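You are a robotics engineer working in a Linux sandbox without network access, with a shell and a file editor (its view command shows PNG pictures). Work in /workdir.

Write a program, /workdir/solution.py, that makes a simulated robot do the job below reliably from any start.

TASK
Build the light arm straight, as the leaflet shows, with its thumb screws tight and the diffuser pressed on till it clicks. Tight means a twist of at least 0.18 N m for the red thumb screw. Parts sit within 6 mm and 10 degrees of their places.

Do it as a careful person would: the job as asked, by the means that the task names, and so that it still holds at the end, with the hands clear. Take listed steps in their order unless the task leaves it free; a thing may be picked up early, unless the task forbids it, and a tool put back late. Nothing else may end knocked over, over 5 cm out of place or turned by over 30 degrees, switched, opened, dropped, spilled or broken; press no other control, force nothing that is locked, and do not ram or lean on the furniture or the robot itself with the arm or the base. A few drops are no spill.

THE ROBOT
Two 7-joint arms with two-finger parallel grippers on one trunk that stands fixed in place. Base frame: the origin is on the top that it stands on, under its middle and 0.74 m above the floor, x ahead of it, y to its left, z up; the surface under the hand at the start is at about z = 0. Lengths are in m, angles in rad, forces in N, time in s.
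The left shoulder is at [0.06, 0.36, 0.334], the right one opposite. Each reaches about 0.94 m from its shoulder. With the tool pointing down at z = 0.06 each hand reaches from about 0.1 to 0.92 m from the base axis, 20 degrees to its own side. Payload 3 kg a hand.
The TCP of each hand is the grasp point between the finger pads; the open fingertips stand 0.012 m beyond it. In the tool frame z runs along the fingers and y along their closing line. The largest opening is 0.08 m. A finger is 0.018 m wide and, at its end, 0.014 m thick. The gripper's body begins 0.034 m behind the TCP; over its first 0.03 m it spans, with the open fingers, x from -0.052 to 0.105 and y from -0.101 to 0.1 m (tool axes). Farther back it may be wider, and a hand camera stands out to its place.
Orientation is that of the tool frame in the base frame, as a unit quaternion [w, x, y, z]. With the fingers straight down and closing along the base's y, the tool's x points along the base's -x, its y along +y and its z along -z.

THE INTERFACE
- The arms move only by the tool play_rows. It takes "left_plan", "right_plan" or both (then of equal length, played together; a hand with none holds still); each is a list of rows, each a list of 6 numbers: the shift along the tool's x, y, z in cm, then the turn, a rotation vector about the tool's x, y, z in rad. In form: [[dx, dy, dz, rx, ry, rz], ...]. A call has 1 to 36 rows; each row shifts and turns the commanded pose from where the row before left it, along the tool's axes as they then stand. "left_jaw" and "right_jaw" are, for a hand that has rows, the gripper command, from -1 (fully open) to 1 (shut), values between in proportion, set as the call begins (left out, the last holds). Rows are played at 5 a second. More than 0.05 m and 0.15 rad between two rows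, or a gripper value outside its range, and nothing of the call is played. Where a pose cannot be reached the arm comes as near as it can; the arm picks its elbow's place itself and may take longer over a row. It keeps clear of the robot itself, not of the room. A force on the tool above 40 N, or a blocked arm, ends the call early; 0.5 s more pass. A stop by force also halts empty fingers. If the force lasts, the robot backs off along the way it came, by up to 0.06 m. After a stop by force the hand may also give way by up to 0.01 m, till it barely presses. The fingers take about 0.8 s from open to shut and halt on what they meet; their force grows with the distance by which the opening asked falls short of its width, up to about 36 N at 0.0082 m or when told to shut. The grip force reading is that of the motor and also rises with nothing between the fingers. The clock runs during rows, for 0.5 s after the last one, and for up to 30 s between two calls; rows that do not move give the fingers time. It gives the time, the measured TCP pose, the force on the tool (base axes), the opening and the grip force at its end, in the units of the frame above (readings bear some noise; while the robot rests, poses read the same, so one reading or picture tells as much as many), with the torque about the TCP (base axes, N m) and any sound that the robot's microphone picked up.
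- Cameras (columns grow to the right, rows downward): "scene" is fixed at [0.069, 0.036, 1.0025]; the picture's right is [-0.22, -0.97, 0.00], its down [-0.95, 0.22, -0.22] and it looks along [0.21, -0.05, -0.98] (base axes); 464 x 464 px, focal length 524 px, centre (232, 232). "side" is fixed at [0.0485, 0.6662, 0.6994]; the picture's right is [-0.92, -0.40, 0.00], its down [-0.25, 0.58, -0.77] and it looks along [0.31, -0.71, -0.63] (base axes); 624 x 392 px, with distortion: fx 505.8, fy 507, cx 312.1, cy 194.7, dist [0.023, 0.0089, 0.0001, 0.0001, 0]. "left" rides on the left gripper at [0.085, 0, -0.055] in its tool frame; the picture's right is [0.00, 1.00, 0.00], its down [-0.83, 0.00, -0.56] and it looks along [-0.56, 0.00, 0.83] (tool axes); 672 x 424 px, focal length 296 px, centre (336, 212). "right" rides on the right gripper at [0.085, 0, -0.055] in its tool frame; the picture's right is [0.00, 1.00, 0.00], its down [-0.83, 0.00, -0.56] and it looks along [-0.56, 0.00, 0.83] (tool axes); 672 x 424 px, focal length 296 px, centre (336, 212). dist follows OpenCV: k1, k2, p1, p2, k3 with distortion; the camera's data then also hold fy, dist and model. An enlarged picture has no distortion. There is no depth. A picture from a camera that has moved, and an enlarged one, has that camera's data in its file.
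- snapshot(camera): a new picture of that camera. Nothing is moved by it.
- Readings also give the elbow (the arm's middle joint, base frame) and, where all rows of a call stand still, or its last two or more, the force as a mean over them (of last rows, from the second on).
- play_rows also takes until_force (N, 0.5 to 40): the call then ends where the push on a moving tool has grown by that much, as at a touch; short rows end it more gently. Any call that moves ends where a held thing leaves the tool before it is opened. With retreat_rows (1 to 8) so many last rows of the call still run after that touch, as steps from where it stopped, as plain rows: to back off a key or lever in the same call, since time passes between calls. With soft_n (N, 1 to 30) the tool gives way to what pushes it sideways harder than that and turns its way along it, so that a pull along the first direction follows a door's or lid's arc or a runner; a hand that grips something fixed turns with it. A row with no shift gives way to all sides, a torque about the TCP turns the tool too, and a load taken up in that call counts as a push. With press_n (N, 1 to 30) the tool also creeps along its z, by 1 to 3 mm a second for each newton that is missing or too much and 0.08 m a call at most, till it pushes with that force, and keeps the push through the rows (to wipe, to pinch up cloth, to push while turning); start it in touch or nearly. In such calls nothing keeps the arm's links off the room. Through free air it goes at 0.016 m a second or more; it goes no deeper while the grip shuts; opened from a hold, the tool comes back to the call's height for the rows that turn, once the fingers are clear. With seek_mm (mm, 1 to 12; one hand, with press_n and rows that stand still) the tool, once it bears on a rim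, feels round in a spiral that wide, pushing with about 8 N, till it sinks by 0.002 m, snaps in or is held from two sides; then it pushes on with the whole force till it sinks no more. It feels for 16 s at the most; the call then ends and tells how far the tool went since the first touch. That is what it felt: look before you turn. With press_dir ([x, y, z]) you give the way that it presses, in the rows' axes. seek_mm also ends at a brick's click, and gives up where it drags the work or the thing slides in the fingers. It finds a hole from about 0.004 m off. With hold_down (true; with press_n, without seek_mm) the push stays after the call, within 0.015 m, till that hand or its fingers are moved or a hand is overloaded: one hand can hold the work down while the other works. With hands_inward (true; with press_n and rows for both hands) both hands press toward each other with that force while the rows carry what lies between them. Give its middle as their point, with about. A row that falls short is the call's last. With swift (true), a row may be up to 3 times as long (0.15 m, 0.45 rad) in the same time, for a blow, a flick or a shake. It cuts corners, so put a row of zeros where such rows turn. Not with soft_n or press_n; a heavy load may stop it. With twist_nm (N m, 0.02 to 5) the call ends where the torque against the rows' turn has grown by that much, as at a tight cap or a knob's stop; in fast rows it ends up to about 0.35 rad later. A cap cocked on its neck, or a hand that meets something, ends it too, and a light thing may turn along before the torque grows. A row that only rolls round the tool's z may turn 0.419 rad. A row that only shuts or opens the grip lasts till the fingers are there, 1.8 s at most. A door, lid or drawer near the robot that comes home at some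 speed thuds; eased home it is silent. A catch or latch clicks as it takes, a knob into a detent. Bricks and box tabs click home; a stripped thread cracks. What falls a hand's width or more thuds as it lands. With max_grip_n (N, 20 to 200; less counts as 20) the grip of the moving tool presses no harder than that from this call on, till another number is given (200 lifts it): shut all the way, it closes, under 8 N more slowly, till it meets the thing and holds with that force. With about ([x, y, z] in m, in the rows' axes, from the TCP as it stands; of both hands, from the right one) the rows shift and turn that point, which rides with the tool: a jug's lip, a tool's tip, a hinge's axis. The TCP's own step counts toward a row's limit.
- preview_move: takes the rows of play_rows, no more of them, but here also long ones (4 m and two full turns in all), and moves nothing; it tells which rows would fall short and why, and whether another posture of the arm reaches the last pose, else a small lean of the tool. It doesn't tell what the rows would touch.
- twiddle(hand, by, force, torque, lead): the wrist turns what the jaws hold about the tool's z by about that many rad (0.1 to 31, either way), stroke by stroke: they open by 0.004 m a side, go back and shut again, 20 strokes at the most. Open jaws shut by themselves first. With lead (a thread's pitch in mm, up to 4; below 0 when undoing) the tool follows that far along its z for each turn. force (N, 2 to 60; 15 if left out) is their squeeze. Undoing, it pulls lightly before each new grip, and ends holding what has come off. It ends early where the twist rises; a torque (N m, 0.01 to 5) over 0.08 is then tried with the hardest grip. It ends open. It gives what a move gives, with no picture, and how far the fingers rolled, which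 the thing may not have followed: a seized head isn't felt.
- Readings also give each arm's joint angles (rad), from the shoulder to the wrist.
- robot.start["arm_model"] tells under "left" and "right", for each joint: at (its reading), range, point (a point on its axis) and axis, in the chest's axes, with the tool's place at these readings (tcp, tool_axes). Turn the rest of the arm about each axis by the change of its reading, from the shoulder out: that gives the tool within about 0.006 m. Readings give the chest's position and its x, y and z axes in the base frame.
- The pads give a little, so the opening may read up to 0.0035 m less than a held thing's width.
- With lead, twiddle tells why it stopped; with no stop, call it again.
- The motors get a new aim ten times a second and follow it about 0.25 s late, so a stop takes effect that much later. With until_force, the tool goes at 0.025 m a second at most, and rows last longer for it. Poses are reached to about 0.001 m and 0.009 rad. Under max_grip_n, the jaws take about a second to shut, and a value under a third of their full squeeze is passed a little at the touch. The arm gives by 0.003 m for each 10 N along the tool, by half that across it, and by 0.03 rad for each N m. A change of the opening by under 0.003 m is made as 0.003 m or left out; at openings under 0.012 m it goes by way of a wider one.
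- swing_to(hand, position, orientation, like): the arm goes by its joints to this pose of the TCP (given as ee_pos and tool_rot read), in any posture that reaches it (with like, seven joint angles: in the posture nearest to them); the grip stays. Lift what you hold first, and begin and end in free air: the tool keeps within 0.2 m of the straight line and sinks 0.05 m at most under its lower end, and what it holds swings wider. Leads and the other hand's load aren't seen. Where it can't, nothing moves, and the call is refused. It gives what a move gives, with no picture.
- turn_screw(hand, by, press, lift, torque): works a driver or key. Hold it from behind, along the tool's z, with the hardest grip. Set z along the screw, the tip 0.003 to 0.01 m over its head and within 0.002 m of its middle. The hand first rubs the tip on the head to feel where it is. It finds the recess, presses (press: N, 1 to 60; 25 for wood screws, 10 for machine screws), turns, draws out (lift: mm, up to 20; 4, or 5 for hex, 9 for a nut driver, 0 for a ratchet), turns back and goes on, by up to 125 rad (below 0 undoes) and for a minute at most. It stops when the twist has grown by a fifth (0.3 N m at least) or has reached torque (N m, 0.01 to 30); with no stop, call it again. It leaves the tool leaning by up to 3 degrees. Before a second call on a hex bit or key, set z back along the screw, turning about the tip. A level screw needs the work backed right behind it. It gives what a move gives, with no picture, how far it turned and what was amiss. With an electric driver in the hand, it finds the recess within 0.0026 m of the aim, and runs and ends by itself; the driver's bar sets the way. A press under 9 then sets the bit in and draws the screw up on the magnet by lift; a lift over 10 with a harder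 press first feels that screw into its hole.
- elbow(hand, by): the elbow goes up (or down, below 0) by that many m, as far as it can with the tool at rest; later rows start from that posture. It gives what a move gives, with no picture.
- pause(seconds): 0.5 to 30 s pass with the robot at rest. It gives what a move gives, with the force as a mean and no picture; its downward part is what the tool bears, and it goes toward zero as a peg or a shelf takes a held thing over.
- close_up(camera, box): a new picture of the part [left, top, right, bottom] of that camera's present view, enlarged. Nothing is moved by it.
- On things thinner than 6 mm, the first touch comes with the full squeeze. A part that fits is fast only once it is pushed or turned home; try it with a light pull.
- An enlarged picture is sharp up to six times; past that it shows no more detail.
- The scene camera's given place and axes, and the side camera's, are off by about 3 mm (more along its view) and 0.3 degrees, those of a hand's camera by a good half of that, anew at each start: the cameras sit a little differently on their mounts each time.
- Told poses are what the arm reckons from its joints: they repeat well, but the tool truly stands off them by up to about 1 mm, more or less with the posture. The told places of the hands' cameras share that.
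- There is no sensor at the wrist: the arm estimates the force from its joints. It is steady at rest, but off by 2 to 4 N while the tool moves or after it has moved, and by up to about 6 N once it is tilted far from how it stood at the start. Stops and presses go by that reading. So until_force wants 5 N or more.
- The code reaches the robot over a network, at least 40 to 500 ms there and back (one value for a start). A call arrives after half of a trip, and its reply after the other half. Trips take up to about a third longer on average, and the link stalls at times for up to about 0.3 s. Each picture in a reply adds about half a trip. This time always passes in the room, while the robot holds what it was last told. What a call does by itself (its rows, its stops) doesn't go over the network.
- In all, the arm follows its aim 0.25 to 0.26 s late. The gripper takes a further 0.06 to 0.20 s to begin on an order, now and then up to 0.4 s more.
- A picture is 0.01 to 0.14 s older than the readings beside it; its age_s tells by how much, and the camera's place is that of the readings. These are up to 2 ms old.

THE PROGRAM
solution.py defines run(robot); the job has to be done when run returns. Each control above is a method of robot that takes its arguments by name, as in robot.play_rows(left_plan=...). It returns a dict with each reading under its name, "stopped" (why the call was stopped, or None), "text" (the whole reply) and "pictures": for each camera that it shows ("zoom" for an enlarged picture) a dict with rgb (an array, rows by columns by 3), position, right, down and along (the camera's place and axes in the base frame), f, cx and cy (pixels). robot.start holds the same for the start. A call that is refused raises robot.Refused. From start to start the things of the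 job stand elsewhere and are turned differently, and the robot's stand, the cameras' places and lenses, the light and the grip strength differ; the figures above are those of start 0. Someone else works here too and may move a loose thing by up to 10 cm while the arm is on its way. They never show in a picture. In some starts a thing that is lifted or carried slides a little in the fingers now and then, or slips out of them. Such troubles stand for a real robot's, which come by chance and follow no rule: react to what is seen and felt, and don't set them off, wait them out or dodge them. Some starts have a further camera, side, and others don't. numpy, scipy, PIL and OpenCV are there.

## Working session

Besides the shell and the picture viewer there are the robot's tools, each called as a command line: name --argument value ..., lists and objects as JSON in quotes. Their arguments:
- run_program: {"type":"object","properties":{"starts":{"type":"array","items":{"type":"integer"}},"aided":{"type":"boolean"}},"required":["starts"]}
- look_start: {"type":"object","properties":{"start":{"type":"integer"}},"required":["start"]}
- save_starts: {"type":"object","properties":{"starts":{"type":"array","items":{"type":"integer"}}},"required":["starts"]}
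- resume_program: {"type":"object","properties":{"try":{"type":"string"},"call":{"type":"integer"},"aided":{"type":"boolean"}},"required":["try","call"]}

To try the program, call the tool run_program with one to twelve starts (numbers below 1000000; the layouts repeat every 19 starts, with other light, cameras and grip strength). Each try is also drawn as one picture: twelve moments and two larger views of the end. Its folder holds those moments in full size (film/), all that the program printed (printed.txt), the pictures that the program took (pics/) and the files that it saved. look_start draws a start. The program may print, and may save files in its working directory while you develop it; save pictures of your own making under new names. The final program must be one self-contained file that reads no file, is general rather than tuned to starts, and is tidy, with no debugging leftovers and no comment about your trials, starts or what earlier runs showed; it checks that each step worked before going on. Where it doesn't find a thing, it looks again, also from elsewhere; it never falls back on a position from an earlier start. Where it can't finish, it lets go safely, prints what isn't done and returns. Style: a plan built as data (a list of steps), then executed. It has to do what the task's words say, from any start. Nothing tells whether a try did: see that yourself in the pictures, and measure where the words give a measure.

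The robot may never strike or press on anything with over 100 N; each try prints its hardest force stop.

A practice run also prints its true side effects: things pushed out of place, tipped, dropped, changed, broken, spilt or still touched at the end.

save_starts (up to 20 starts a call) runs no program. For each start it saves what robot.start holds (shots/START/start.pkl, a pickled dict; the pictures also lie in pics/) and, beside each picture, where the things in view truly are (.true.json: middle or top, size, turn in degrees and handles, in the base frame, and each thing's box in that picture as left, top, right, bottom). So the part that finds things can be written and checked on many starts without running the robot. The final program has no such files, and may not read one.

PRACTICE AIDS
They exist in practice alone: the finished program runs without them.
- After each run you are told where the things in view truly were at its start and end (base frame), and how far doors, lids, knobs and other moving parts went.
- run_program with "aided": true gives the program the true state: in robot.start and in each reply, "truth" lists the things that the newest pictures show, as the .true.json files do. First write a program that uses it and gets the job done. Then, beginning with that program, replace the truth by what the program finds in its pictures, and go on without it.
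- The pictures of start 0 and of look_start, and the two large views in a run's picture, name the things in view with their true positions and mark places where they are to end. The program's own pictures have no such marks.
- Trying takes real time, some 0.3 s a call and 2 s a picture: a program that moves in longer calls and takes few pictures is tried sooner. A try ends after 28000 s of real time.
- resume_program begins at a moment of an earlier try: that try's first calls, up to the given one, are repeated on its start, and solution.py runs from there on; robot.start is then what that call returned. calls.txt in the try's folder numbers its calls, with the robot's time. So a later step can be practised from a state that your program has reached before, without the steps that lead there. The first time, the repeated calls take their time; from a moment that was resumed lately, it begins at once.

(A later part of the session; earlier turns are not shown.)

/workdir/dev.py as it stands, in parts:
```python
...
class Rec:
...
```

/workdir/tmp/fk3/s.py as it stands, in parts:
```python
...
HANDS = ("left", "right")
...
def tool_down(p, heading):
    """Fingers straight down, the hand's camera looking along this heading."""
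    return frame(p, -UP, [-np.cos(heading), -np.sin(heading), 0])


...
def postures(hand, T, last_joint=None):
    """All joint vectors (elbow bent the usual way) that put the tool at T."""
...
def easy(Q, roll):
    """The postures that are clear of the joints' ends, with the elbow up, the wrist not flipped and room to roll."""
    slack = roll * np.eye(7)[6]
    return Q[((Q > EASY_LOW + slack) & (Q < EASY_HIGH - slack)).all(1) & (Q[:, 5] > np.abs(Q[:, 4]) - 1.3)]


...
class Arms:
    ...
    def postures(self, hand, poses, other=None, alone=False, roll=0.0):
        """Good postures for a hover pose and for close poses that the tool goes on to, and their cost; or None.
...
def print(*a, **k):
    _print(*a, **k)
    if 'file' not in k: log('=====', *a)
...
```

View /workdir/runs/029_start99/film.png

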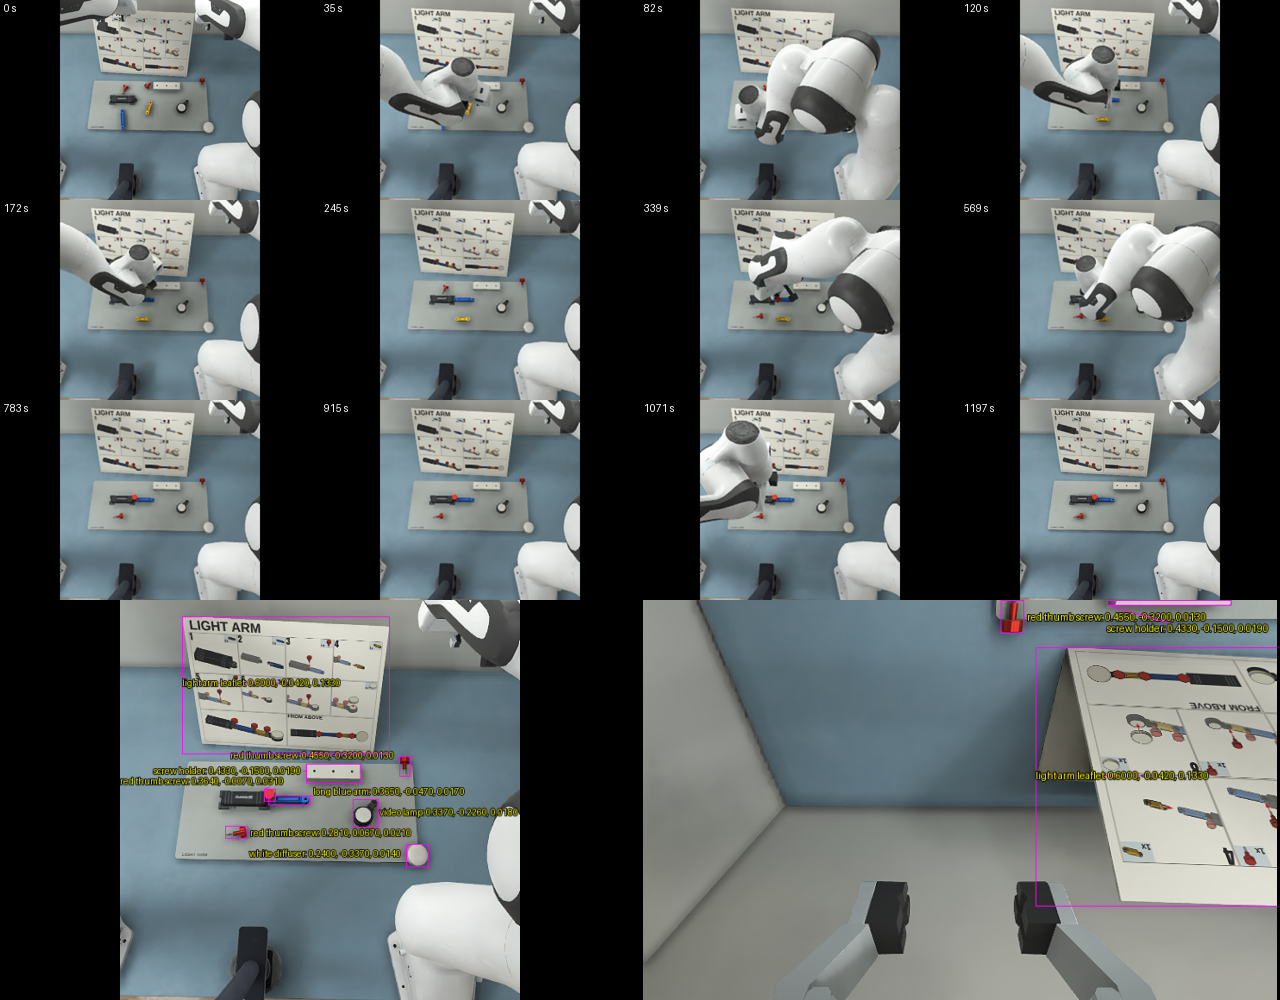

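```bash
cd /workdir && for r in runs/029_start*; do echo -n "$r: "; grep -v pause $r/log.txt | awk '/FORCED/{f=1} f&&/swing_to/{l=$0} f&&/view/{print l; f=0}' | sed 's/.*swing_to \([a-z]*\) {} -> \[\([^]]*\)\].*/\1 \2/' | awk '{printf "%s:%d,%d,%d  ", substr($1,1,1),$2,$3,$4}'; echo; done; cat > tmp/tw.py <<'EOF'
exec(open('/workdir/dev.py').read())
r=Rec('029_start99',75)
for hand in HANDS:
    s=1 if hand=='left' else -1
    for x,y,z in ((0.36,0.37,0.13),(0.40,0.37,0.13),(0.43,0.37,0.13),(0.40,0.33,0.13),(0.40,0.30,0.13),(0.36,0.30,0.13),(0.33,0.28,0.13)):
        out=[]
        for h in (0,1.57,-1.57,3.14):
            T=tool_down([x,s*y,z],h); f=r.arms.postures(hand,[T],alone=True)
            out.append('%d/%s'%(len(easy(postures(hand,T),0)), f and '%.1f q4 %.2f'%(f[1],f[0][0][3])))
        print(hand,x,y,z,out)
EOF
python3 tmp/tw.py
```

```text
runs/029_start100: r:539,-380,350  r:540,-379,349  l:539,390,350  l:539,390,350  l:539,390,349  r:539,-380,350  r:540,-380,349  
runs/029_start101: r:540,-379,349  r:539,-380,350  l:540,388,349  r:539,-380,349  l:539,390,350  r:539,-380,350  l:540,390,349  
runs/029_start102: r:540,-379,349  r:539,-380,350  l:540,389,349  r:540,-380,350  l:540,388,350  r:540,-379,349  l:540,391,349  
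runs/029_start91: l:540,390,350  r:540,-380,350  r:539,-379,349  r:540,-381,350  l:540,389,349  l:540,390,349  r:540,-380,350  
runs/029_start92: r:540,-380,350  r:539,-380,349  r:539,-380,350  r:540,-380,350  l:540,390,350  r:540,-380,350  l:540,388,350  
runs/029_start93: r:539,-380,350  l:540,390,350  l:539,391,350  l:539,390,349  l:540,388,349  r:539,-380,350  l:539,390,350  
runs/029_start94: r:540,-381,350  l:540,390,350  r:540,-379,350  r:539,-380,350  r:539,-380,350  r:540,-380,350  l:539,390,349  
runs/029_start95: r:540,-380,350  l:540,390,349  r:539,-380,349  l:539,390,350  r:540,-380,350  l:540,390,349  l:540,389,350  
runs/029_start96: r:540,-380,350  r:540,-380,349  l:539,390,349  l:540,390,350  l:539,390,349  l:539,389,349  l:540,390,349  
runs/029_start97: r:539,-379,349  l:540,390,350  r:539,-380,350  l:540,390,349  l:539,389,350  l:540,390,350  l:540,388,349  
runs/029_start98: r:540,-380,349  r:540,-379,349  l:540,389,350  l:540,390,350  l:540,390,350  r:539,-380,349  r:539,-378,349  
runs/029_start99: r:540,-380,350  l:539,390,350  l:539,390,350  
left 0.36 0.37 0.13 ['0/None', '0/None', '0/None', '0/None']
left 0.4 0.37 0.13 ['42/0.9 q4 2.92', '33/1.0 q4 2.92', '42/0.9 q4 2.92', '32/1.0 q4 2.92']
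left 0.43 0.37 0.13 ['29/0.6 q4 2.82', '27/0.7 q4 2.82', '29/0.6 q4 2.82', '26/0.8 q4 2.82']
left 0.4 0.33 0.13 ['42/0.9 q4 2.91', '29/1.0 q4 2.91', '41/0.9 q4 2.91', '36/1.0 q4 2.91']
left 0.4 0.3 0.13 ['40/0.9 q4 2.90', '26/1.0 q4 2.90', '40/0.9 q4 2.90', '38/0.9 q4 2.90']
left 0.36 0.3 0.13 ['0/None', '0/None', '0/None', '0/None']
left 0.33 0.28 0.13 ['0/None', '0/None', '0/None', '0/None']
right 0.36 0.37 0.13 ['0/None', '0/None', '0/None', '0/None']
right 0.4 0.37 0.13 ['42/0.9 q4 2.92', '42/0.9 q4 2.92', '33/1.0 q4 2.92', '32/1.0 q4 2.92']
right 0.43 0.37 0.13 ['29/0.6 q4 2.82', '29/0.6 q4 2.82', '27/0.7 q4 2.82', '26/0.8 q4 2.82']
right 0.4 0.33 0.13 ['42/0.9 q4 2.91', '41/0.9 q4 2.91', '29/1.0 q4 2.91', '36/1.0 q4 2.91']
right 0.4 0.3 0.13 ['40/0.9 q4 2.90', '40/0.8 q4 2.90', '26/1.0 q4 2.90', '38/0.9 q4 2.90']
right 0.36 0.3 0.13 ['0/None', '0/None', '0/None', '0/None']
right 0.33 0.28 0.13 ['0/None', '0/None', '0/None', '0/None']
```

```bash
cd /workdir && grep -v pause runs/029_start94/log.txt | awk '/blue arm slipped/{f=1} f{print} /Done: slide the long/{if(f)exit}' | grep -v "swing_to\|view \|play_rows\|identify" | cut -c1-220; echo; grep -v pause runs/029_start102/log.txt | awk '/gold arm into the blue one: FORCED/{f=1} f{print} /Done: slide the short/{if(f)exit}' | grep "REFIT\|misfit\|=====\|play_rows" | cut -c1-200
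```

```text
===== Trying to slide the long blue arm into the grip: the long blue arm slipped out of the right hand
SURVEY
         >> head pan, tilt: [-0.052, 1.108]
         >> head pan, tilt: [-0.052, 1.108]
         >> head pan, tilt: [-0.052, 1.108]
SURVEYED thumb [401. 190.  16.]; thumb [429. 145.  13.]; lamp [169. 125.  19.]; thumb [ 344. -247.   12.]; blue [ 534. -457.    9.]; gold [ 447. -255.    9.]; diffuser [ 160. -155.   15.] [1.9s cpu]
INSPECT long blue arm [ 534.19 -457.41   -0.11] yaw -173.45 up [0.001 0.    1.   ]
         >> head pan, tilt: [-0.052, 1.108]
         >> head pan, tilt: [-0.052, 1.108]
INSPECTED [1.0s cpu]
PICKING long blue arm goal: None [3.2s cpu]
DRAGGING long blue arm right tool [ 535.4 -457.8   31. ] z [ 0.  0. -1.] y [1. 0. 0.] lean 0 open 14 cost 0.33 | grasp [0. 0. 0.] z [0. 0. 1.] w 0.0 [-60.   0.   0.] [3.8s cpu]
         >> head pan, tilt: [-0.052, 1.108]
         >> head pan, tilt: [-0.052, 1.108]
         >> head pan, tilt: [-0.052, 1.108]
REFIT True long blue arm share 0.93 (1) [ 535.72 -457.37   17.38] yaw 6.55 up [ 0.002 -0.023 -1.   ] moved [ 0.33  0.61 -0.1 ] 1.3deg [0.0s cpu]
         >> head pan, tilt: [-0.052, 1.108]
         >> head pan, tilt: [-0.052, 1.108]
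         >> head pan, tilt: [-0.052, 1.108]
INSPECT long blue arm [ 475.72 -457.37   17.38] yaw 6.55 up [ 0.002 -0.023 -1.   ]
         >> head pan, tilt: [-0.052, 1.108]
         >> head pan, tilt: [-0.052, 1.108]
INSPECTED [0.9s cpu]
PICKING long blue arm goal: None [2.9s cpu]
DRAGGING long blue arm right tool [ 487.6 -457.5   30.9] z [ 0.  0. -1.] y [1. 0. 0.] lean 0 open 14 cost 0.31 | grasp [0. 0. 0.] z [0. 0. 1.] w 0.0 [60.  0.  0.] [3.5s cpu]
         >> head pan, tilt: [-0.052, 1.108]
         >> head pan, tilt: [-0.052, 1.108]
         >> head pan, tilt: [-0.052, 1.108]
REFIT True long blue arm share 0.94 (1) [ 487.85 -457.44   17.47] yaw 6.43 up [-0.003 -0.017 -1.   ] moved [0.22 0.18 0.03] 1.0deg [0.0s cpu]
         >> head pan, tilt: [-0.052, 1.108]
         >> head pan, tilt: [-0.052, 1.108]
         >> head pan, tilt: [-0.052, 1.108]
         >> head pan, tilt: [-0.052, 1.108]
         >> head pan, tilt: [-0.052, 1.108]
         >> head pan, tilt: [-0.052, 1.108]
INSPECT long blue arm [ 547.85 -457.44   17.47] yaw 6.43 up [-0.003 -0.017 -1.   ]
         >> head pan, tilt: [-0.052, 1.108]
         >> head pan, tilt: [-0.052, 1.108]
INSPECTED [0.9s cpu]
PICKING long blue arm goal: None [3.2s cpu]
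DRAGGING long blue arm right tool [ 541.9 -457.7   30.9] z [ 0.  0. -1.] y [1. 0. 0.] lean 0 open 14 cost 0.26 | grasp [0. 0. 0.] z [0. 0. 1.] w 0.0 [-60.   0.   0.] [4.2s cpu]
         >> head pan, tilt: [-0.052, 1.108]
         >> head pan, tilt: [-0.052, 1.108]
         >> head pan, tilt: [-0.052, 1.108]
REFIT True long blue arm share 0.92 (1) [ 542.18 -457.53   17.37] yaw 6.58 up [ 0.004 -0.024 -1.   ] moved [ 0.32  0.39 -0.04] 1.4deg [0.1s cpu]
         >> head pan, tilt: [-0.052, 1.108]
         >> head pan, tilt: [-0.052, 1.108]
         >> head pan, tilt: [-0.052, 1.108]
INSPECT long blue arm [ 482.18 -457.53   17.37] yaw 6.58 up [ 0.004 -0.024 -1.   ]
         >> head pan, tilt: [-0.052, 1.108]
         >> head pan, tilt: [-0.052, 1.108]
INSPECTED [1.0s cpu]
PICKING long blue arm goal: None [3.3s cpu]
DRAGGING long blue arm right tool [ 494.8 -457.5   30.8] z [ 0.  0. -1.] y [ 0.87 -0.5   0.  ] lean 0 open 14 cost 0.39 | grasp [0. 0. 0.] z [0. 0. 1.] w 0.0 [15. 26.  0.] [3.8s cpu]
         >> head pan, tilt: [-0.052, 1.108]
         >> head pan, tilt: [-0.052, 1.108]
         >> head pan, tilt: [-0.052, 1.108]
REFIT True long blue arm share 0.76 (6) [ 495.32 -455.92   -0.33] yaw -173.20 up [-0.005 -0.035  0.999] moved [ 0.5   1.25 -0.15] 2.0deg [0.2s cpu]
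         >> head pan, tilt: [-0.052, 1.108]
         >> head pan, tilt: [-0.052, 1.108]
         >> head pan, tilt: [-0.052, 1.108]
         >> head pan, tilt: [-0.052, 1.108]
         >> head pan, tilt: [-0.052, 1.108]
         >> head pan, tilt: [-0.052, 1.108]
INSPECT long blue arm [ 510.32 -429.93   -0.33] yaw -173.20 up [-0.005 -0.035  0.999]
         >> head pan, tilt: [-0.052, 1.108]
         >> head pan, tilt: [-0.052, 1.108]
INSPECTED [0.9s cpu]
PICKING long blue arm goal: None [3.0s cpu]
DRAGGING long blue arm right tool [ 505.9 -438.4   30.8] z [ 0.  0. -1.] y [0.87 0.5  0.  ] lean 0 open 14 cost 0.30 | grasp [0. 0. 0.] z [0. 0. 1.] w 0.0 [-26. -15.   0.] [3.8s cpu]
         >> head pan, tilt: [-0.052, 1.108]
         >> head pan, tilt: [-0.052, 1.108]
         >> head pan, tilt: [-0.052, 1.108]
REFIT True long blue arm share 0.95 (1) [ 505.27 -438.98   17.41] yaw 6.89 up [ 0.002 -0.016 -1.   ] moved [-0.59 -0.43  0.07] 0.9deg [0.1s cpu]
         >> head pan, tilt: [-0.052, 1.108]
         >> head pan, tilt: [-0.052, 1.108]
         >> head pan, tilt: [-0.052, 1.108]
         >> head pan, tilt: [-0.052, 1.108]
         >> head pan, tilt: [-0.052, 1.108]
         >> head pan, tilt: [-0.052, 1.108]
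         >> head pan, tilt: [-0.052, 1.108]
INSPECT long blue arm [ 479.29 -453.98   17.41] yaw 6.89 up [ 0.002 -0.016 -1.   ]
         >> head pan, tilt: [-0.052, 1.108]
         >> head pan, tilt: [-0.052, 1.108]
INSPECTED [0.9s cpu]
PICKING long blue arm goal: None [3.0s cpu]
DRAGGING long blue arm right tool [ 489.1 -448.3   31. ] z [ 0.  0. -1.] y [1. 0. 0.] lean 0 open 14 cost 0.31 | grasp [0. 0. 0.] z [0. 0. 1.] w 0.0 [30.  0.  0.] [3.9s cpu]
         >> head pan, tilt: [-0.052, 1.108]
         >> head pan, tilt: [-0.052, 1.108]
         >> head pan, tilt: [-0.052, 1.108]
REFIT True long blue arm share 0.95 (1) [ 489.32 -448.34   17.5 ] yaw 6.76 up [-0.003 -0.017 -1.   ] moved [0.16 0.08 0.05] 1.0deg [0.0s cpu]
         >> head pan, tilt: [-0.052, 1.108]
         >> head pan, tilt: [-0.052, 1.108]
         >> head pan, tilt: [-0.052, 1.108]
INSPECT long blue arm [ 519.32 -448.34   17.5 ] yaw 6.76 up [-0.003 -0.017 -1.   ]
         >> head pan, tilt: [-0.052, 1.108]
         >> head pan, tilt: [-0.052, 1.108]
INSPECTED [1.0s cpu]
PICKING long blue arm goal: None [3.1s cpu]
DRAGGING long blue arm right tool [ 505.7 -449.2   30.7] z [ 0.  0. -1.] y [1. 0. 0.] lean 0 open 14 cost 0.32 | grasp [0. 0. 0.] z [0. 0. 1.] w 0.0 [-60.   0.   0.] [3.9s cpu]
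         >> head pan, tilt: [-0.052, 1.108]
         >> head pan, tilt: [-0.052, 1.108]
         >> head pan, tilt: [-0.052, 1.108]
REFIT True long blue arm share 0.80 (1) [ 506.02 -448.46   -0.09] yaw -173.07 up [-0.003 -0.016  1.   ] moved [0.29 0.62 0.18] 0.8deg [0.1s cpu]
         >> head pan, tilt: [-0.052, 1.108]
         >> head pan, tilt: [-0.052, 1.108]
         >> head pan, tilt: [-0.052, 1.108]
INSPECT long blue arm [ 446.02 -448.46   -0.09] yaw -173.07 up [-0.003 -0.016  1.   ]
         >> head pan, tilt: [-0.052, 1.108]
         >> head pan, tilt: [-0.052, 1.108]
INSPECTED [0.9s cpu]
PICKING long blue arm goal: None [2.9s cpu]
DRAGGING long blue arm right tool [ 460.5 -449.2   30.8] z [ 0.  0. -1.] y [0.87 0.5  0.  ] lean 0 open 14 cost 0.40 | grasp [0. 0. 0.] z [0. 0. 1.] w 0.0 [-30.  52.   0.] [3.9s cpu]
         >> head pan, tilt: [-0.052, 1.108]
         >> head pan, tilt: [-0.052, 1.108]
         >> head pan, tilt: [-0.052, 1.108]
REFIT True long blue arm share 0.96 (1) [ 460.7  -449.86   17.37] yaw 6.83 up [-0.    -0.016 -1.   ] moved [ 0.22 -0.56  0.03] 0.9deg [0.1s cpu]
         >> head pan, tilt: [-0.052, 1.108]
         >> head pan, tilt: [-0.052, 1.108]
         >> head pan, tilt: [-0.052, 1.108]
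         >> head pan, tilt: [-0.052, 1.108]
         >> head pan, tilt: [-0.052, 1.108]
INSPECT long blue arm [ 430.7  -397.9    17.37] yaw 6.83 up [-0.    -0.016 -1.   ]
         >> head pan, tilt: [-0.052, 1.108]
         >> head pan, tilt: [-0.052, 1.108]
INSPECTED [0.9s cpu]
MEETING right 2 spread 180 [-0.    0.96 -0.3 ] [0.1s cpu]
MEETING right 3 spread 180 [-0.  1.  0.] [0.2s cpu]
MEETING right 2 spread 170 [-0.    0.98 -0.21] [0.2s cpu]
MEETING right 3 spread 170 [-0.    1.    0.09] [0.2s cpu]
MEETING right 2 spread 180 [-0.    0.96 -0.3 ] [0.1s cpu]
MEETING right 3 spread 180 [-0.  1.  0.] [0.2s cpu]
MEETING right 2 spread 180 [-0.    0.96 -0.3 ] [0.2s cpu]
MEETING right 3 spread 180 [-0.  1.  0.] [0.1s cpu]
MEETING right 2 spread 180 [-0.    0.96 -0.3 ] [0.1s cpu]
MEETING right 3 spread 180 [-0.  1.  0.] [0.1s cpu]
MEETING right 2 spread 170 [-0.    0.93 -0.38] [0.2s cpu]
MEETING right 3 spread 170 [-0.    1.    0.09] [0.1s cpu]
PICKING long blue arm goal: right tool [ 448.4 -408.1   14.7] z [-0. -0. -1.] y [-0.12  0.99 -0.  ] lean 0 open 29 cost 1.01 | grasp [11.   0.   2.8] z [-0.  0.  1.] w 15.4 [2.8s cpu]
         >> head pan, tilt: [-0.052, 1.108]
         >> head pan, tilt: [-0.052, 1.108]
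         >> head pan, tilt: [-0.052, 1.108]
REFIT True long blue arm share 0.90 (1) [ 438.43 -411.04   17.57] yaw 6.87 up [-0.016 -0.015 -1.   ] moved [ 0.81 -1.49  0.12] 1.2deg [0.1s cpu]
         >> head pan, tilt: [-0.052, 1.108]
         >> head pan, tilt: [-0.052, 1.108]
         >> head pan, tilt: [-0.052, 1.108]
         >> head pan, tilt: [-0.052, 1.108]
         >> head pan, tilt: [-0.052, 1.108]
         >> head pan, tilt: [-0.052, 1.108]
HELD True long blue arm share 0.91 (1) [ 437.39 -412.49  118.28] yaw 6.95 up [-0.005 -0.004 -1.   ] moved [-0.26  0.03 -0.01] 0.8deg hold [11.32  0.15 -2.73] axis [-0.008 -0.011  1.   ] [0.0s cpu]
MEETING right 3 spread 179 [0.01 1.   0.  ] [0.2s cpu]
         >> head pan, tilt: [-0.052, 1.108]
         >> head pan, tilt: [-0.052, 1.108]
         >> head pan, tilt: [-0.052, 1.108]
         >> head pan, tilt: [-0.052, 1.108]
HELD True long blue arm share 0.86 (1) [294.43  -8.39 149.45] yaw -120.56 up [-1.     0.003 -0.004] moved [ 0.04 -0.26 -0.44] 0.4deg hold [10.85  0.14 -2.99] axis [-0.004 -0.005  1.   ] [0.0s cpu]
         >> head pan, tilt: [-0.052, 1.108]
         >> head pan, tilt: [-0.052, 1.108]
         >> head pan, tilt: [-0.052, 1.108]
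OFFERED True long blue arm share 0.85 (1) [293.46  -8.15 149.82] yaw -94.28 up [-1.     0.002 -0.023] moved [-0.93  0.24  0.21] 1.1deg [0.1s cpu]
         >> head pan, tilt: [-0.052, 1.108]
         >> head pan, tilt: [-0.052, 1.108]
         >> head pan, tilt: [-0.052, 1.108]
OFFERED True long blue arm share 0.86 (1) [293.8   -7.53 149.83] yaw -89.56 up [-1.    -0.    -0.022] moved [0.26 0.52 0.02] 0.5deg [0.1s cpu]
         >> head pan, tilt: [-0.052, 1.108]
         >> head pan, tilt: [-0.052, 1.108]
         >> head pan, tilt: [-0.052, 1.108]
         >> head pan, tilt: [-0.052, 1.108]
         >> head pan, tilt: [-0.052, 1.108]
         >> head pan, tilt: [-0.052, 1.108]
         >> head pan, tilt: [-0.052, 1.108]
HELD True long blue arm share 0.89 (1) [292.53  -8.23 149.3 ] yaw -88.52 up [-1.    -0.    -0.015] moved [-0.88 -0.34  0.04] 0.5deg hold [-11.03   0.93  15.08] axis [ 0.007 -0.008 -1.   ] [0.0s cpu]
===== Trying to slide the long blue arm into the grip: no grip is found that brings the long blue arm to its place
SURVEY
         >> head pan, tilt: [-0.052, 1.108]
         >> head pan, tilt: [-0.052, 1.108]
         >> head pan, tilt: [-0.052, 1.108]
SURVEYED blue [551. 391. 343.]; thumb [402. 190.  16.]; thumb [429. 145.  13.]; lamp [169. 125.  19.]; thumb [ 343. -247.   12.]; gold [ 447. -255.    9.]; diffuser [ 160. -155.   15.] [1.5s cpu]
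ASIDE left tool [ 255.8 -295.9   15.2] z [ 0.01 -0.01 -1.  ] y [-1.    0.   -0.01] lean 1 open 30 cost 0.59 | grasp [-10.9  -0.8  15.2] z [-0.01 -0.01 -1.  ] w 15.8 [0.3s cpu]
         >> head pan, tilt: [-0.052, 1.108]
         >> head pan, tilt: [-0.052, 1.108]
         >> head pan, tilt: [-0.052, 1.108]
HELD True long blue arm share 0.84 (1) [ 253.94 -284.7    97.69] yaw 89.68 up [-0.051 -0.004  0.999] moved [-0.13  0.9  -2.09] 3.1deg hold [-11.47   1.06  17.15] axis [-0.046 -0.006 -0.999] [0.1s cpu]
         >> head pan, tilt: [-0.052, 1.108]
         >> head pan, tilt: [-0.052, 1.108]
         >> head pan, tilt: [-0.052, 1.108]
         >> head pan, tilt: [-0.052, 1.108]
         >> left hand out of reach, approached as far as the arm can: row 6 (row 6: the arm would meet the robot's body; short by 0.008 m and 0.0 rad)
         >> head pan, tilt: [-0.052, 1.108]
INSPECT long blue arm [ 254.6  -285.49    0.07] yaw 89.71 up [-0.002  0.004  1.   ]
         >> left hand out of reach, approached as far as the arm can: row 1 (row 1: the arm would meet the robot's body; short by 0.009 m and 0.0 rad)
         >> head pan, tilt: [-0.052, 1.108]
         >> head pan, tilt: [-0.052, 1.108]
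         >> head pan, tilt: [-0.052, 1.108]
         >> head pan, tilt: [-0.052, 1.108]
         >> head pan, tilt: [-0.052, 1.108]
         >> head pan, tilt: [-0.052, 1.108]
         >> head pan, tilt: [-0.052, 1.108]
         >> head pan, tilt: [-0.052, 1.108]
         >> head pan, tilt: [-0.052, 1.108]
         >> head pan, tilt: [-0.052, 1.108]
         >> head pan, tilt: [-0.052, 1.108]
         >> head pan, tilt: [-0.052, 1.108]
         >> head pan, tilt: [-0.052, 1.108]
         >> head pan, tilt: [-0.052, 1.108]
         >> head pan, tilt: [-0.052, 1.108]
         >> head pan, tilt: [-0.052, 1.108]
         >> head pan, tilt: [-0.052, 1.108]
         >> head pan, tilt: [-0.052, 1.108]
         >> head pan, tilt: [-0.052, 1.108]
         >> head pan, tilt: [-0.052, 1.108]
         >> head pan, tilt: [-0.052, 1.108]
         >> head pan, tilt: [-0.052, 1.108]
         >> head pan, tilt: [-0.052, 1.108]
         >> head pan, tilt: [-0.052, 1.108]
         >> head pan, tilt: [-0.052, 1.108]
         >> head pan, tilt: [-0.052, 1.108]
         >> head pan, tilt: [-0.052, 1.108]
         >> head pan, tilt: [-0.052, 1.108]
         >> head pan, tilt: [-0.052, 1.108]
INSPECTED [1.1s cpu]
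PICKING long blue arm goal: left tool [ 255.6 -285.8   14.8] z [-0.  0. -1.] y [-1.    0.01  0.  ] lean 0 open 29 cost 1.17 | grasp [ 0.   0.  14.8] z [ 0.  0. -1.] w 15.4 [0.7s cpu]
         >> head pan, tilt: [-0.052, 1.108]
         >> head pan, tilt: [-0.052, 1.108]
         >> head pan, tilt: [-0.052, 1.108]
         >> head pan, tilt: [-0.052, 1.108]
         >> head pan, tilt: [-0.052, 1.108]
REFIT True long blue arm share 0.94 (1) [ 255.21 -285.82    0.27] yaw 89.60 up [-0.01 -0.    1.  ] moved [-0.37  0.11  0.22] 0.6deg [0.1s cpu]
         >> head pan, tilt: [-0.052, 1.108]
         >> head pan, tilt: [-0.052, 1.108]
         >> head pan, tilt: [-0.052, 1.108]
         >> head pan, tilt: [-0.052, 1.108]
         >> head pan, tilt: [-0.052, 1.108]
         >> head pan, tilt: [-0.052, 1.108]
HELD True long blue arm share 0.89 (1) [ 254.25 -285.11   99.8 ] yaw 89.70 up [-0.004 -0.002  1.   ] moved [-0.91 -0.01  0.25] 0.5deg hold [-0.05  0.93 14.49] axis [ 0.007 -0.003 -1.   ] [0.0s cpu]
FETCHED left tool [313.7  78.   22.5] z [-0.    0.01 -1.  ] y [ 1. -0. -0.] lean 0 open 30 cost 1.46 | grasp [ 0.1 -0.9 14.5] z [-0.01 -0.   -1.  ] w 15.8 [0.9s cpu]
         >> head pan, tilt: [-0.052, 1.108]
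         >> head pan, tilt: [-0.052, 1.108]
HELD True long blue arm share 0.90 (1) [314.19  78.36  98.86] yaw -89.98 up [-0.006  0.003  1.   ] moved [-1.03  0.25 -1.54] 0.4deg hold [ 0.25 -0.08 16.04] axis [ 0.001 -0.004 -1.   ] [0.1s cpu]
         >> head pan, tilt: [-0.052, 1.108]
         >> head pan, tilt: [-0.052, 1.108]
         >> head pan, tilt: [-0.052, 1.108]
         >> head pan, tilt: [-0.052, 1.108]
         >> head pan, tilt: [-0.052, 1.108]
         >> head pan, tilt: [-0.052, 1.108]
         >> head pan, tilt: [-0.052, 1.108]
         >> head pan, tilt: [-0.052, 1.108]
REFIT True long blue arm share 0.95 (1) [314.92  77.81   7.17] yaw -90.53 up [-0.001  0.     1.   ] moved [-0.1  -0.41 -0.83] 0.1deg [0.1s cpu]
         >> head pan, tilt: [-0.052, 1.108]
REFIT True hand grip share 0.87 (1) [315.23 142.86   7.94] yaw -90.14 up [0. 0. 1.] moved [ 0.76 -0.16 -0.06] 0.1deg [0.1s cpu]
         >> head pan, tilt: [-0.052, 1.108]
         >> head pan, tilt: [-0.052, 1.108]
         >> head pan, tilt: [-0.052, 1.108]
         >> head pan, tilt: [-0.052, 1.108]
REFIT True long blue arm share 0.89 (1) [314.64  77.81   7.97] yaw -90.51 up [-0.002  0.     1.   ] moved [-0.26 -0.15 -0.03] 0.1deg [0.1s cpu]
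         >> head pan, tilt: [-0.052, 1.108]
REFIT True hand grip share 0.96 (1) [315.05 142.72   8.25] yaw -90.10 up [0. 0. 1.] moved [-0.22 -0.14  0.24] 0.0deg [0.1s cpu]
         >> head pan, tilt: [-0.052, 1.108]
         >> head pan, tilt: [-0.052, 1.108]
         >> head pan, tilt: [-0.052, 1.108]
REFIT True long blue arm share 0.86 (1) [314.98 103.07   8.11] yaw -89.98 up [-0.002 -0.     1.   ] moved [0.04 0.34 0.11] 0.2deg [0.1s cpu]
     misfit 0.31 mm 0.15 deg [0.0s cpu]
         >> head pan, tilt: [-0.052, 1.108]
         >> head pan, tilt: [-0.052, 1.108]
         >> head pan, tilt: [-0.052, 1.108]
REFIT True long blue arm share 0.92 (1) [315.06 103.84   8.01] yaw -89.99 up [-0.001  0.     1.   ] moved [0.08 0.77 0.01] 0.1deg [0.1s cpu]
         >> head pan, tilt: [-0.052, 1.108]
REFIT True hand grip share 0.95 (1) [315.13 142.91   7.98] yaw -90.00 up [ 0. -0.  1.] moved [-0.02  0.2  -0.04] 0.1deg [0.1s cpu]
     misfit 0.91 mm 0.16 deg [0.0s cpu]
===== Done: slide the long blue arm into the grip

===== Trying to slide the short gold arm into the blue one: FORCED
   657.0 play_rows left {'left_plan': 1} -> [314.7 -77.8 114.7] F[-0.4, 0.3, 0.3] w 0.0152 gf 38  (1.2s)
   662.1 play_rows left {'left_plan': 22, 'until_force': 8} -> [314.8 -77.3  27.8] F[-1.1, -0.2, 1.4] w 0.0152 gf 37  (6.2s)
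   663.9 play_rows left {'left_plan': 5, 'until_force': 8} -> [313.8 -77.3  23.1] F[-0.7, 0.1, 0.6] w 0.0152 gf 37  (2.3s)
   665.0 play_rows left {'left_plan': 1, 'left_jaw': 0.25750000000000006} -> [313.9 -77.3  23.1] F[-0.7, 0.1, 0.8] w 0.0293 gf 0  (1.3s)
   667.3 play_rows left {'left_plan': 8} -> [314.7 -77.6 115.7] F[0.9, 0.6, -0.5] w 0.0293 gf 0  (1.7s)
   673.2 play_rows left {'left_plan': 1, 'left_jaw': 0.2649999999999999} -> [313.5 -87.  114.5] F[-1.2, 1.3, -1.8] w 0.0293 gf 0  (0.6s)
REFIT True short gold arm share 0.90 (1) [314.74 -86.57   6.38] yaw -90.12 up [-0.003 -0.     1.   ] moved [ 1.25  0.28 -1.62] 0.2deg [0.1s cpu]
REFIT True long blue arm share 0.80 (1) [315.43   3.32   7.68] yaw -89.75 up [ 0. -0.  1.] moved [ 1.56 -0.37 -0.32] 0.3deg [0.1s cpu]
   677.4 play_rows left {'left_plan': 1} -> [314.8 -86.3 114.5] F[-1.6, 1.1, -1.5] w 0.0293 gf 0  (0.7s)
   681.6 play_rows left {'left_plan': 4, 'until_force': 10} -> [314.7 -86.5  28.3] F[-1.0, 2.7, -0.4] w 0.0293 gf 0  (2.5s)
   682.7 play_rows left {'left_plan': 1, 'left_jaw': 1.0, 'max_grip_n': 200} -> [314.6 -86.5  28.4] F[-1.1, 2.8, -0.1] w 0.0152 gf 37  (1.0s)
REFIT True short gold arm share 0.82 (1) [315.36 -86.32   7.54] yaw -90.21 up [-0.003 -0.001  1.   ] moved [ 0.85  0.12 -0.46] 0.2deg [0.1s cpu]
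REFIT True long blue arm share 0.92 (1) [315.75   3.3    8.3 ] yaw -89.97 up [-0. -0.  1.] moved [ 0.33 -0.03  0.3 ] 0.2deg [0.1s cpu]
   686.9 play_rows left {'left_plan': 1, 'until_force': 15} -> [314.6 -86.5  28.4] F[-1.1, 2.7, -0.1] w 0.0152 gf 37  (1.5s)
   688.1 play_rows left {'left_plan': 2} -> [314.6 -86.3  28.4] F[0.0, 2.3, -0.8] w 0.0152 gf 37  (1.5s)
   689.2 play_rows left {'left_plan': 2} -> [314.7 -86.3  28.4] F[-0.1, 1.9, 0.0] w 0.0152 gf 37  (1.6s)
   690.4 play_rows left {'left_plan': 2} -> [314.6 -86.6  28.4] F[0.0, 1.7, 0.0] w 0.0152 gf 37  (1.4s)
   691.5 play_rows left {'left_plan': 2} -> [314.5 -86.7  28.4] F[-0.5, 1.8, -0.3] w 0.0152 gf 37  (1.5s)
   693.8 play_rows left {'left_plan': 8, 'until_force': 15} -> [314.8 -62.8  28.4] F[0.9, 0.6, -0.7] w 0.0152 gf 37  (3.4s)
   694.9 play_rows left {'left_plan': 2} -> [314.5 -62.8  28.4] F[0.2, 0.3, -1.9] w 0.0152 gf 37  (2.1s)
   696.1 play_rows left {'left_plan': 2} -> [314.6 -62.8  28.4] F[-0.7, 1.1, -1.4] w 0.0152 gf 37  (2.0s)
   697.2 play_rows left {'left_plan': 2} -> [314.8 -62.8  28.4] F[-1.0, 0.8, -0.8] w 0.0152 gf 37  (1.8s)
   698.4 play_rows left {'left_plan': 2} -> [314.9 -62.7  28.4] F[-0.6, -0.3, -0.7] w 0.0152 gf 38  (1.7s)
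REFIT True short gold arm share 0.75 (6) [315.42 -62.25   7.66] yaw -90.22 up [-0.004 -0.     1.   ] moved [-0.26  0.3  -0.31] 0.2deg [0.2s cpu]
     misfit 0.46 mm 0.33 deg [0.0s cpu]
   701.4 play_rows left {'left_plan': 1, 'left_jaw': 0.2649999999999999} -> [314.9 -62.7  28.3] F[-0.5, 0.9, -0.8] w 0.0293 gf 0  (2.5s)
   703.8 play_rows left {'left_plan': 8} -> [314.9 -62.3 114.9] F[-0.7, 0.0, 0.0] w 0.0293 gf 0  (1.6s)
REFIT True short gold arm share 0.85 (1) [315.23 -61.28   8.39] yaw -90.67 up [-0.001 -0.     1.   ] moved [-0.19  0.95  0.39] 0.5deg [0.1s cpu]
REFIT True long blue arm share 0.95 (1) [315.5    3.2    7.95] yaw -89.95 up [ 0. -0.  1.] moved [-0.24 -0.1  -0.05] 0.0deg [0.1s cpu]
     misfit 1.50 mm 0.20 deg [0.0s cpu]
===== Trying to slide the short gold arm into the blue one: the short gold arm does not sit right in its joint
   727.6 play_rows left {'left_plan': 1, 'left_jaw': 0.2649999999999999} -> [314.3 -61.9 115.3] F[-2.2, 1.6, 0.3] w 0.0293 gf 0  (0.6s)
REFIT True short gold arm share 0.86 (1) [315.16 -61.14   8.43] yaw -90.69 up [-0.001 -0.     1.   ] moved [0.81 1.06 0.43] 0.1deg [0.1s cpu]
REFIT True long blue arm share 0.94 (1) [315.46   3.18   7.95] yaw -90.01 up [ 0. -0.  1.] moved [-0.04 -0.01 -0.05] 0.1deg [0.1s cpu]
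   732.6 play_rows left {'left_plan': 1} -> [315.5 -60.5 115.4] F[-2.4, 0.7, 0.0] w 0.0293 gf 0  (1.2s)
   736.7 play_rows left {'left_plan': 4, 'until_force': 10} -> [315.  -61.   28.2] F[-1.9, 1.4, 0.9] w 0.0293 gf 0  (2.7s)
   738.1 play_rows left {'left_plan': 1, 'left_jaw': 1.0, 'max_grip_n': 200} -> [315.  -61.   28.3] F[-1.9, 1.4, 0.9] w 0.0152 gf 37  (1.8s)
REFIT True short gold arm share 0.75 (6) [315.82 -62.28   7.6 ] yaw -90.71 up [-0.004 -0.     1.   ] moved [ 0.76 -1.25 -0.35] 0.3deg [0.2s cpu]
REFIT True long blue arm share 0.99 (1) [315.8    3.65   8.17] yaw -90.10 up [-0. -0.  1.] moved [0.35 0.45 0.17] 0.1deg [0.1s cpu]
   742.5 play_rows left {'left_plan': 1, 'until_force': 15} -> [315.  -61.   28.3] F[-2.0, 1.4, 1.0] w 0.0152 gf 37  (2.3s)
   743.6 play_rows left {'left_plan': 2} -> [315.1 -61.1  28.3] F[-2.0, 1.8, -0.3] w 0.0152 gf 37  (1.8s)
   744.7 play_rows left {'left_plan': 2} -> [314.2 -61.4  28.1] F[-1.4, 1.1, -0.2] w 0.0152 gf 37  (1.5s)
   745.9 play_rows left {'left_plan': 2} -> [315.  -61.   28.5] F[-2.2, 0.9, -0.8] w 0.0152 gf 37  (1.6s)
   746.8 play_rows left {'left_plan': 1, 'until_force': 15} -> [315.  -61.1  28.5] F[-2.3, 0.9, -0.8] w 0.0152 gf 37  (1.0s)
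REFIT True short gold arm share 0.78 (6) [315.81 -62.45   7.77] yaw -90.74 up [-0.004  0.     1.   ] moved [-0.01 -0.11 -0.24] 0.2deg [0.2s cpu]
     misfit 0.44 mm 0.21 deg [0.0s cpu]
   749.8 play_rows left {'left_plan': 1, 'left_jaw': 0.2649999999999999} -> [315.  -61.   28.5] F[-2.2, 0.9, -0.8] w 0.0293 gf 0  (1.6s)
   752.1 play_rows left {'left_plan': 8} -> [314.8 -60.9 114.7] F[-2.4, -0.6, -1.3] w 0.0293 gf 0  (1.7s)
REFIT True short gold arm share 0.84 (1) [315.53 -61.37   8.17] yaw -90.72 up [-0.002 -0.     1.   ] moved [-0.27  1.07  0.17] 0.1deg [0.1s cpu]
REFIT True long blue arm share 0.95 (1) [315.62   3.18   8.01] yaw -90.02 up [ 0. -0.  1.] moved [-0.18 -0.47  0.01] 0.1deg [0.1s cpu]
     misfit 1.44 mm 0.23 deg [0.0s cpu]
===== Trying to slide the short gold arm into the blue one: the short gold arm does not sit right in its joint
   777.8 play_rows left {'left_plan': 1, 'left_jaw': 0.2649999999999999} -> [315.4 -63.2 115. ] F[0.3, 1.4, -1.4] w 0.0293 gf 0  (0.5s)
REFIT True short gold arm share 0.85 (1) [315.57 -61.4    8.25] yaw -90.74 up [-0.001 -0.001  1.   ] moved [0.02 1.53 0.25] 0.1deg [0.1s cpu]
REFIT True long blue arm share 0.93 (1) [315.57   3.14   7.88] yaw -90.01 up [-0. -0.  1.] moved [-0.05 -0.04 -0.12] 0.0deg [0.1s cpu]
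   782.0 play_rows left {'left_plan': 1} -> [316.1 -61.9 115. ] F[0.4, 1.1, -1.8] w 0.0293 gf 0  (0.7s)
   786.2 play_rows left {'left_plan': 4, 'until_force': 10} -> [315.7 -61.4  28.6] F[0.0, 0.0, -1.6] w 0.0293 gf 0  (2.6s)
   787.3 play_rows left {'left_plan': 1, 'left_jaw': 1.0, 'max_grip_n': 200} -> [315.7 -61.4  28.8] F[0.0, -0.2, -1.4] w 0.0152 gf 37  (1.0s)
REFIT True short gold arm share 0.72 (6) [316.61 -62.3    7.78] yaw -90.56 up [-0.004  0.     1.   ] moved [ 0.88 -0.97 -0.21] 0.3deg [0.2s cpu]
REFIT True long blue arm share 0.97 (1) [315.77   3.45   8.23] yaw -90.07 up [-0.  0.  1.] moved [0.2  0.3  0.23] 0.1deg [0.1s cpu]
   791.6 play_rows left {'left_plan': 1, 'until_force': 15} -> [315.  -61.7  28.8] F[0.2, 0.0, -1.7] w 0.0152 gf 36  (1.4s)
   792.8 play_rows left {'left_plan': 2} -> [314.9 -61.7  28.8] F[0.0, 0.2, -2.0] w 0.0152 gf 36  (1.5s)
   793.9 play_rows left {'left_plan': 2} -> [314.3 -61.7  28.9] F[0.3, 0.0, -2.7] w 0.0152 gf 37  (1.6s)
   795.0 play_rows left {'left_plan': 2} -> [314.3 -61.7  28.9] F[-0.1, -0.1, -2.6] w 0.0152 gf 37  (1.7s)
   796.1 play_rows left {'left_plan': 2} -> [314.2 -61.3  28.9] F[-0.4, -0.3, 0.8] w 0.0152 gf 36  (1.8s)
   797.1 play_rows left {'left_plan': 1, 'until_force': 15} -> [314.2 -61.3  28.9] F[-0.3, -0.6, -1.7] w 0.0152 gf 38  (1.8s)
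   798.2 play_rows left {'left_plan': 2} -> [314.  -61.7  28.9] F[-0.4, -0.7, -1.5] w 0.0152 gf 37  (2.1s)
   799.4 play_rows left {'left_plan': 2} -> [315.2 -61.9  28.9] F[-0.7, -0.1, -0.8] w 0.0152 gf 37  (1.7s)
   800.5 play_rows left {'left_plan': 2} -> [314.1 -62.5  28.7] F[0.2, -1.1, 1.2] w 0.0152 gf 37  (1.7s)
   801.6 play_rows left {'left_plan': 2} -> [314.6 -62.   28.7] F[-1.0, -0.9, 1.3] w 0.0152 gf 37  (1.7s)
REFIT True short gold arm share 0.75 (6) [315.75 -62.84   7.89] yaw -90.58 up [-0.004  0.     1.   ] moved [-0.03 -0.14 -0.16] 0.2deg [0.2s cpu]
     misfit 0.46 mm 0.05 deg [0.0s cpu]
   804.6 play_rows left {'left_plan': 1, 'left_jaw': 0.2649999999999999} -> [314.4 -60.6  27.7] F[-0.3, -0.4, -0.9] w 0.0293 gf 0  (1.5s)
   806.9 play_rows left {'left_plan': 8} -> [314.7 -60.9 115.7] F[0.2, -0.5, -2.0] w 0.0293 gf 0  (1.5s)
REFIT True short gold arm share 0.83 (1) [315.4  -62.01   8.3 ] yaw -90.60 up [-0.001 -0.     1.   ] moved [-0.35  0.82  0.3 ] 0.1deg [0.1s cpu]
REFIT True long blue arm share 0.95 (1) [315.37   3.16   8.03] yaw -90.03 up [-0. -0.  1.] moved [-0.4  -0.29  0.03] 0.0deg [0.1s cpu]
     misfit 0.87 mm 0.20 deg [0.0s cpu]
===== Done: slide the short gold arm into the blue one
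```

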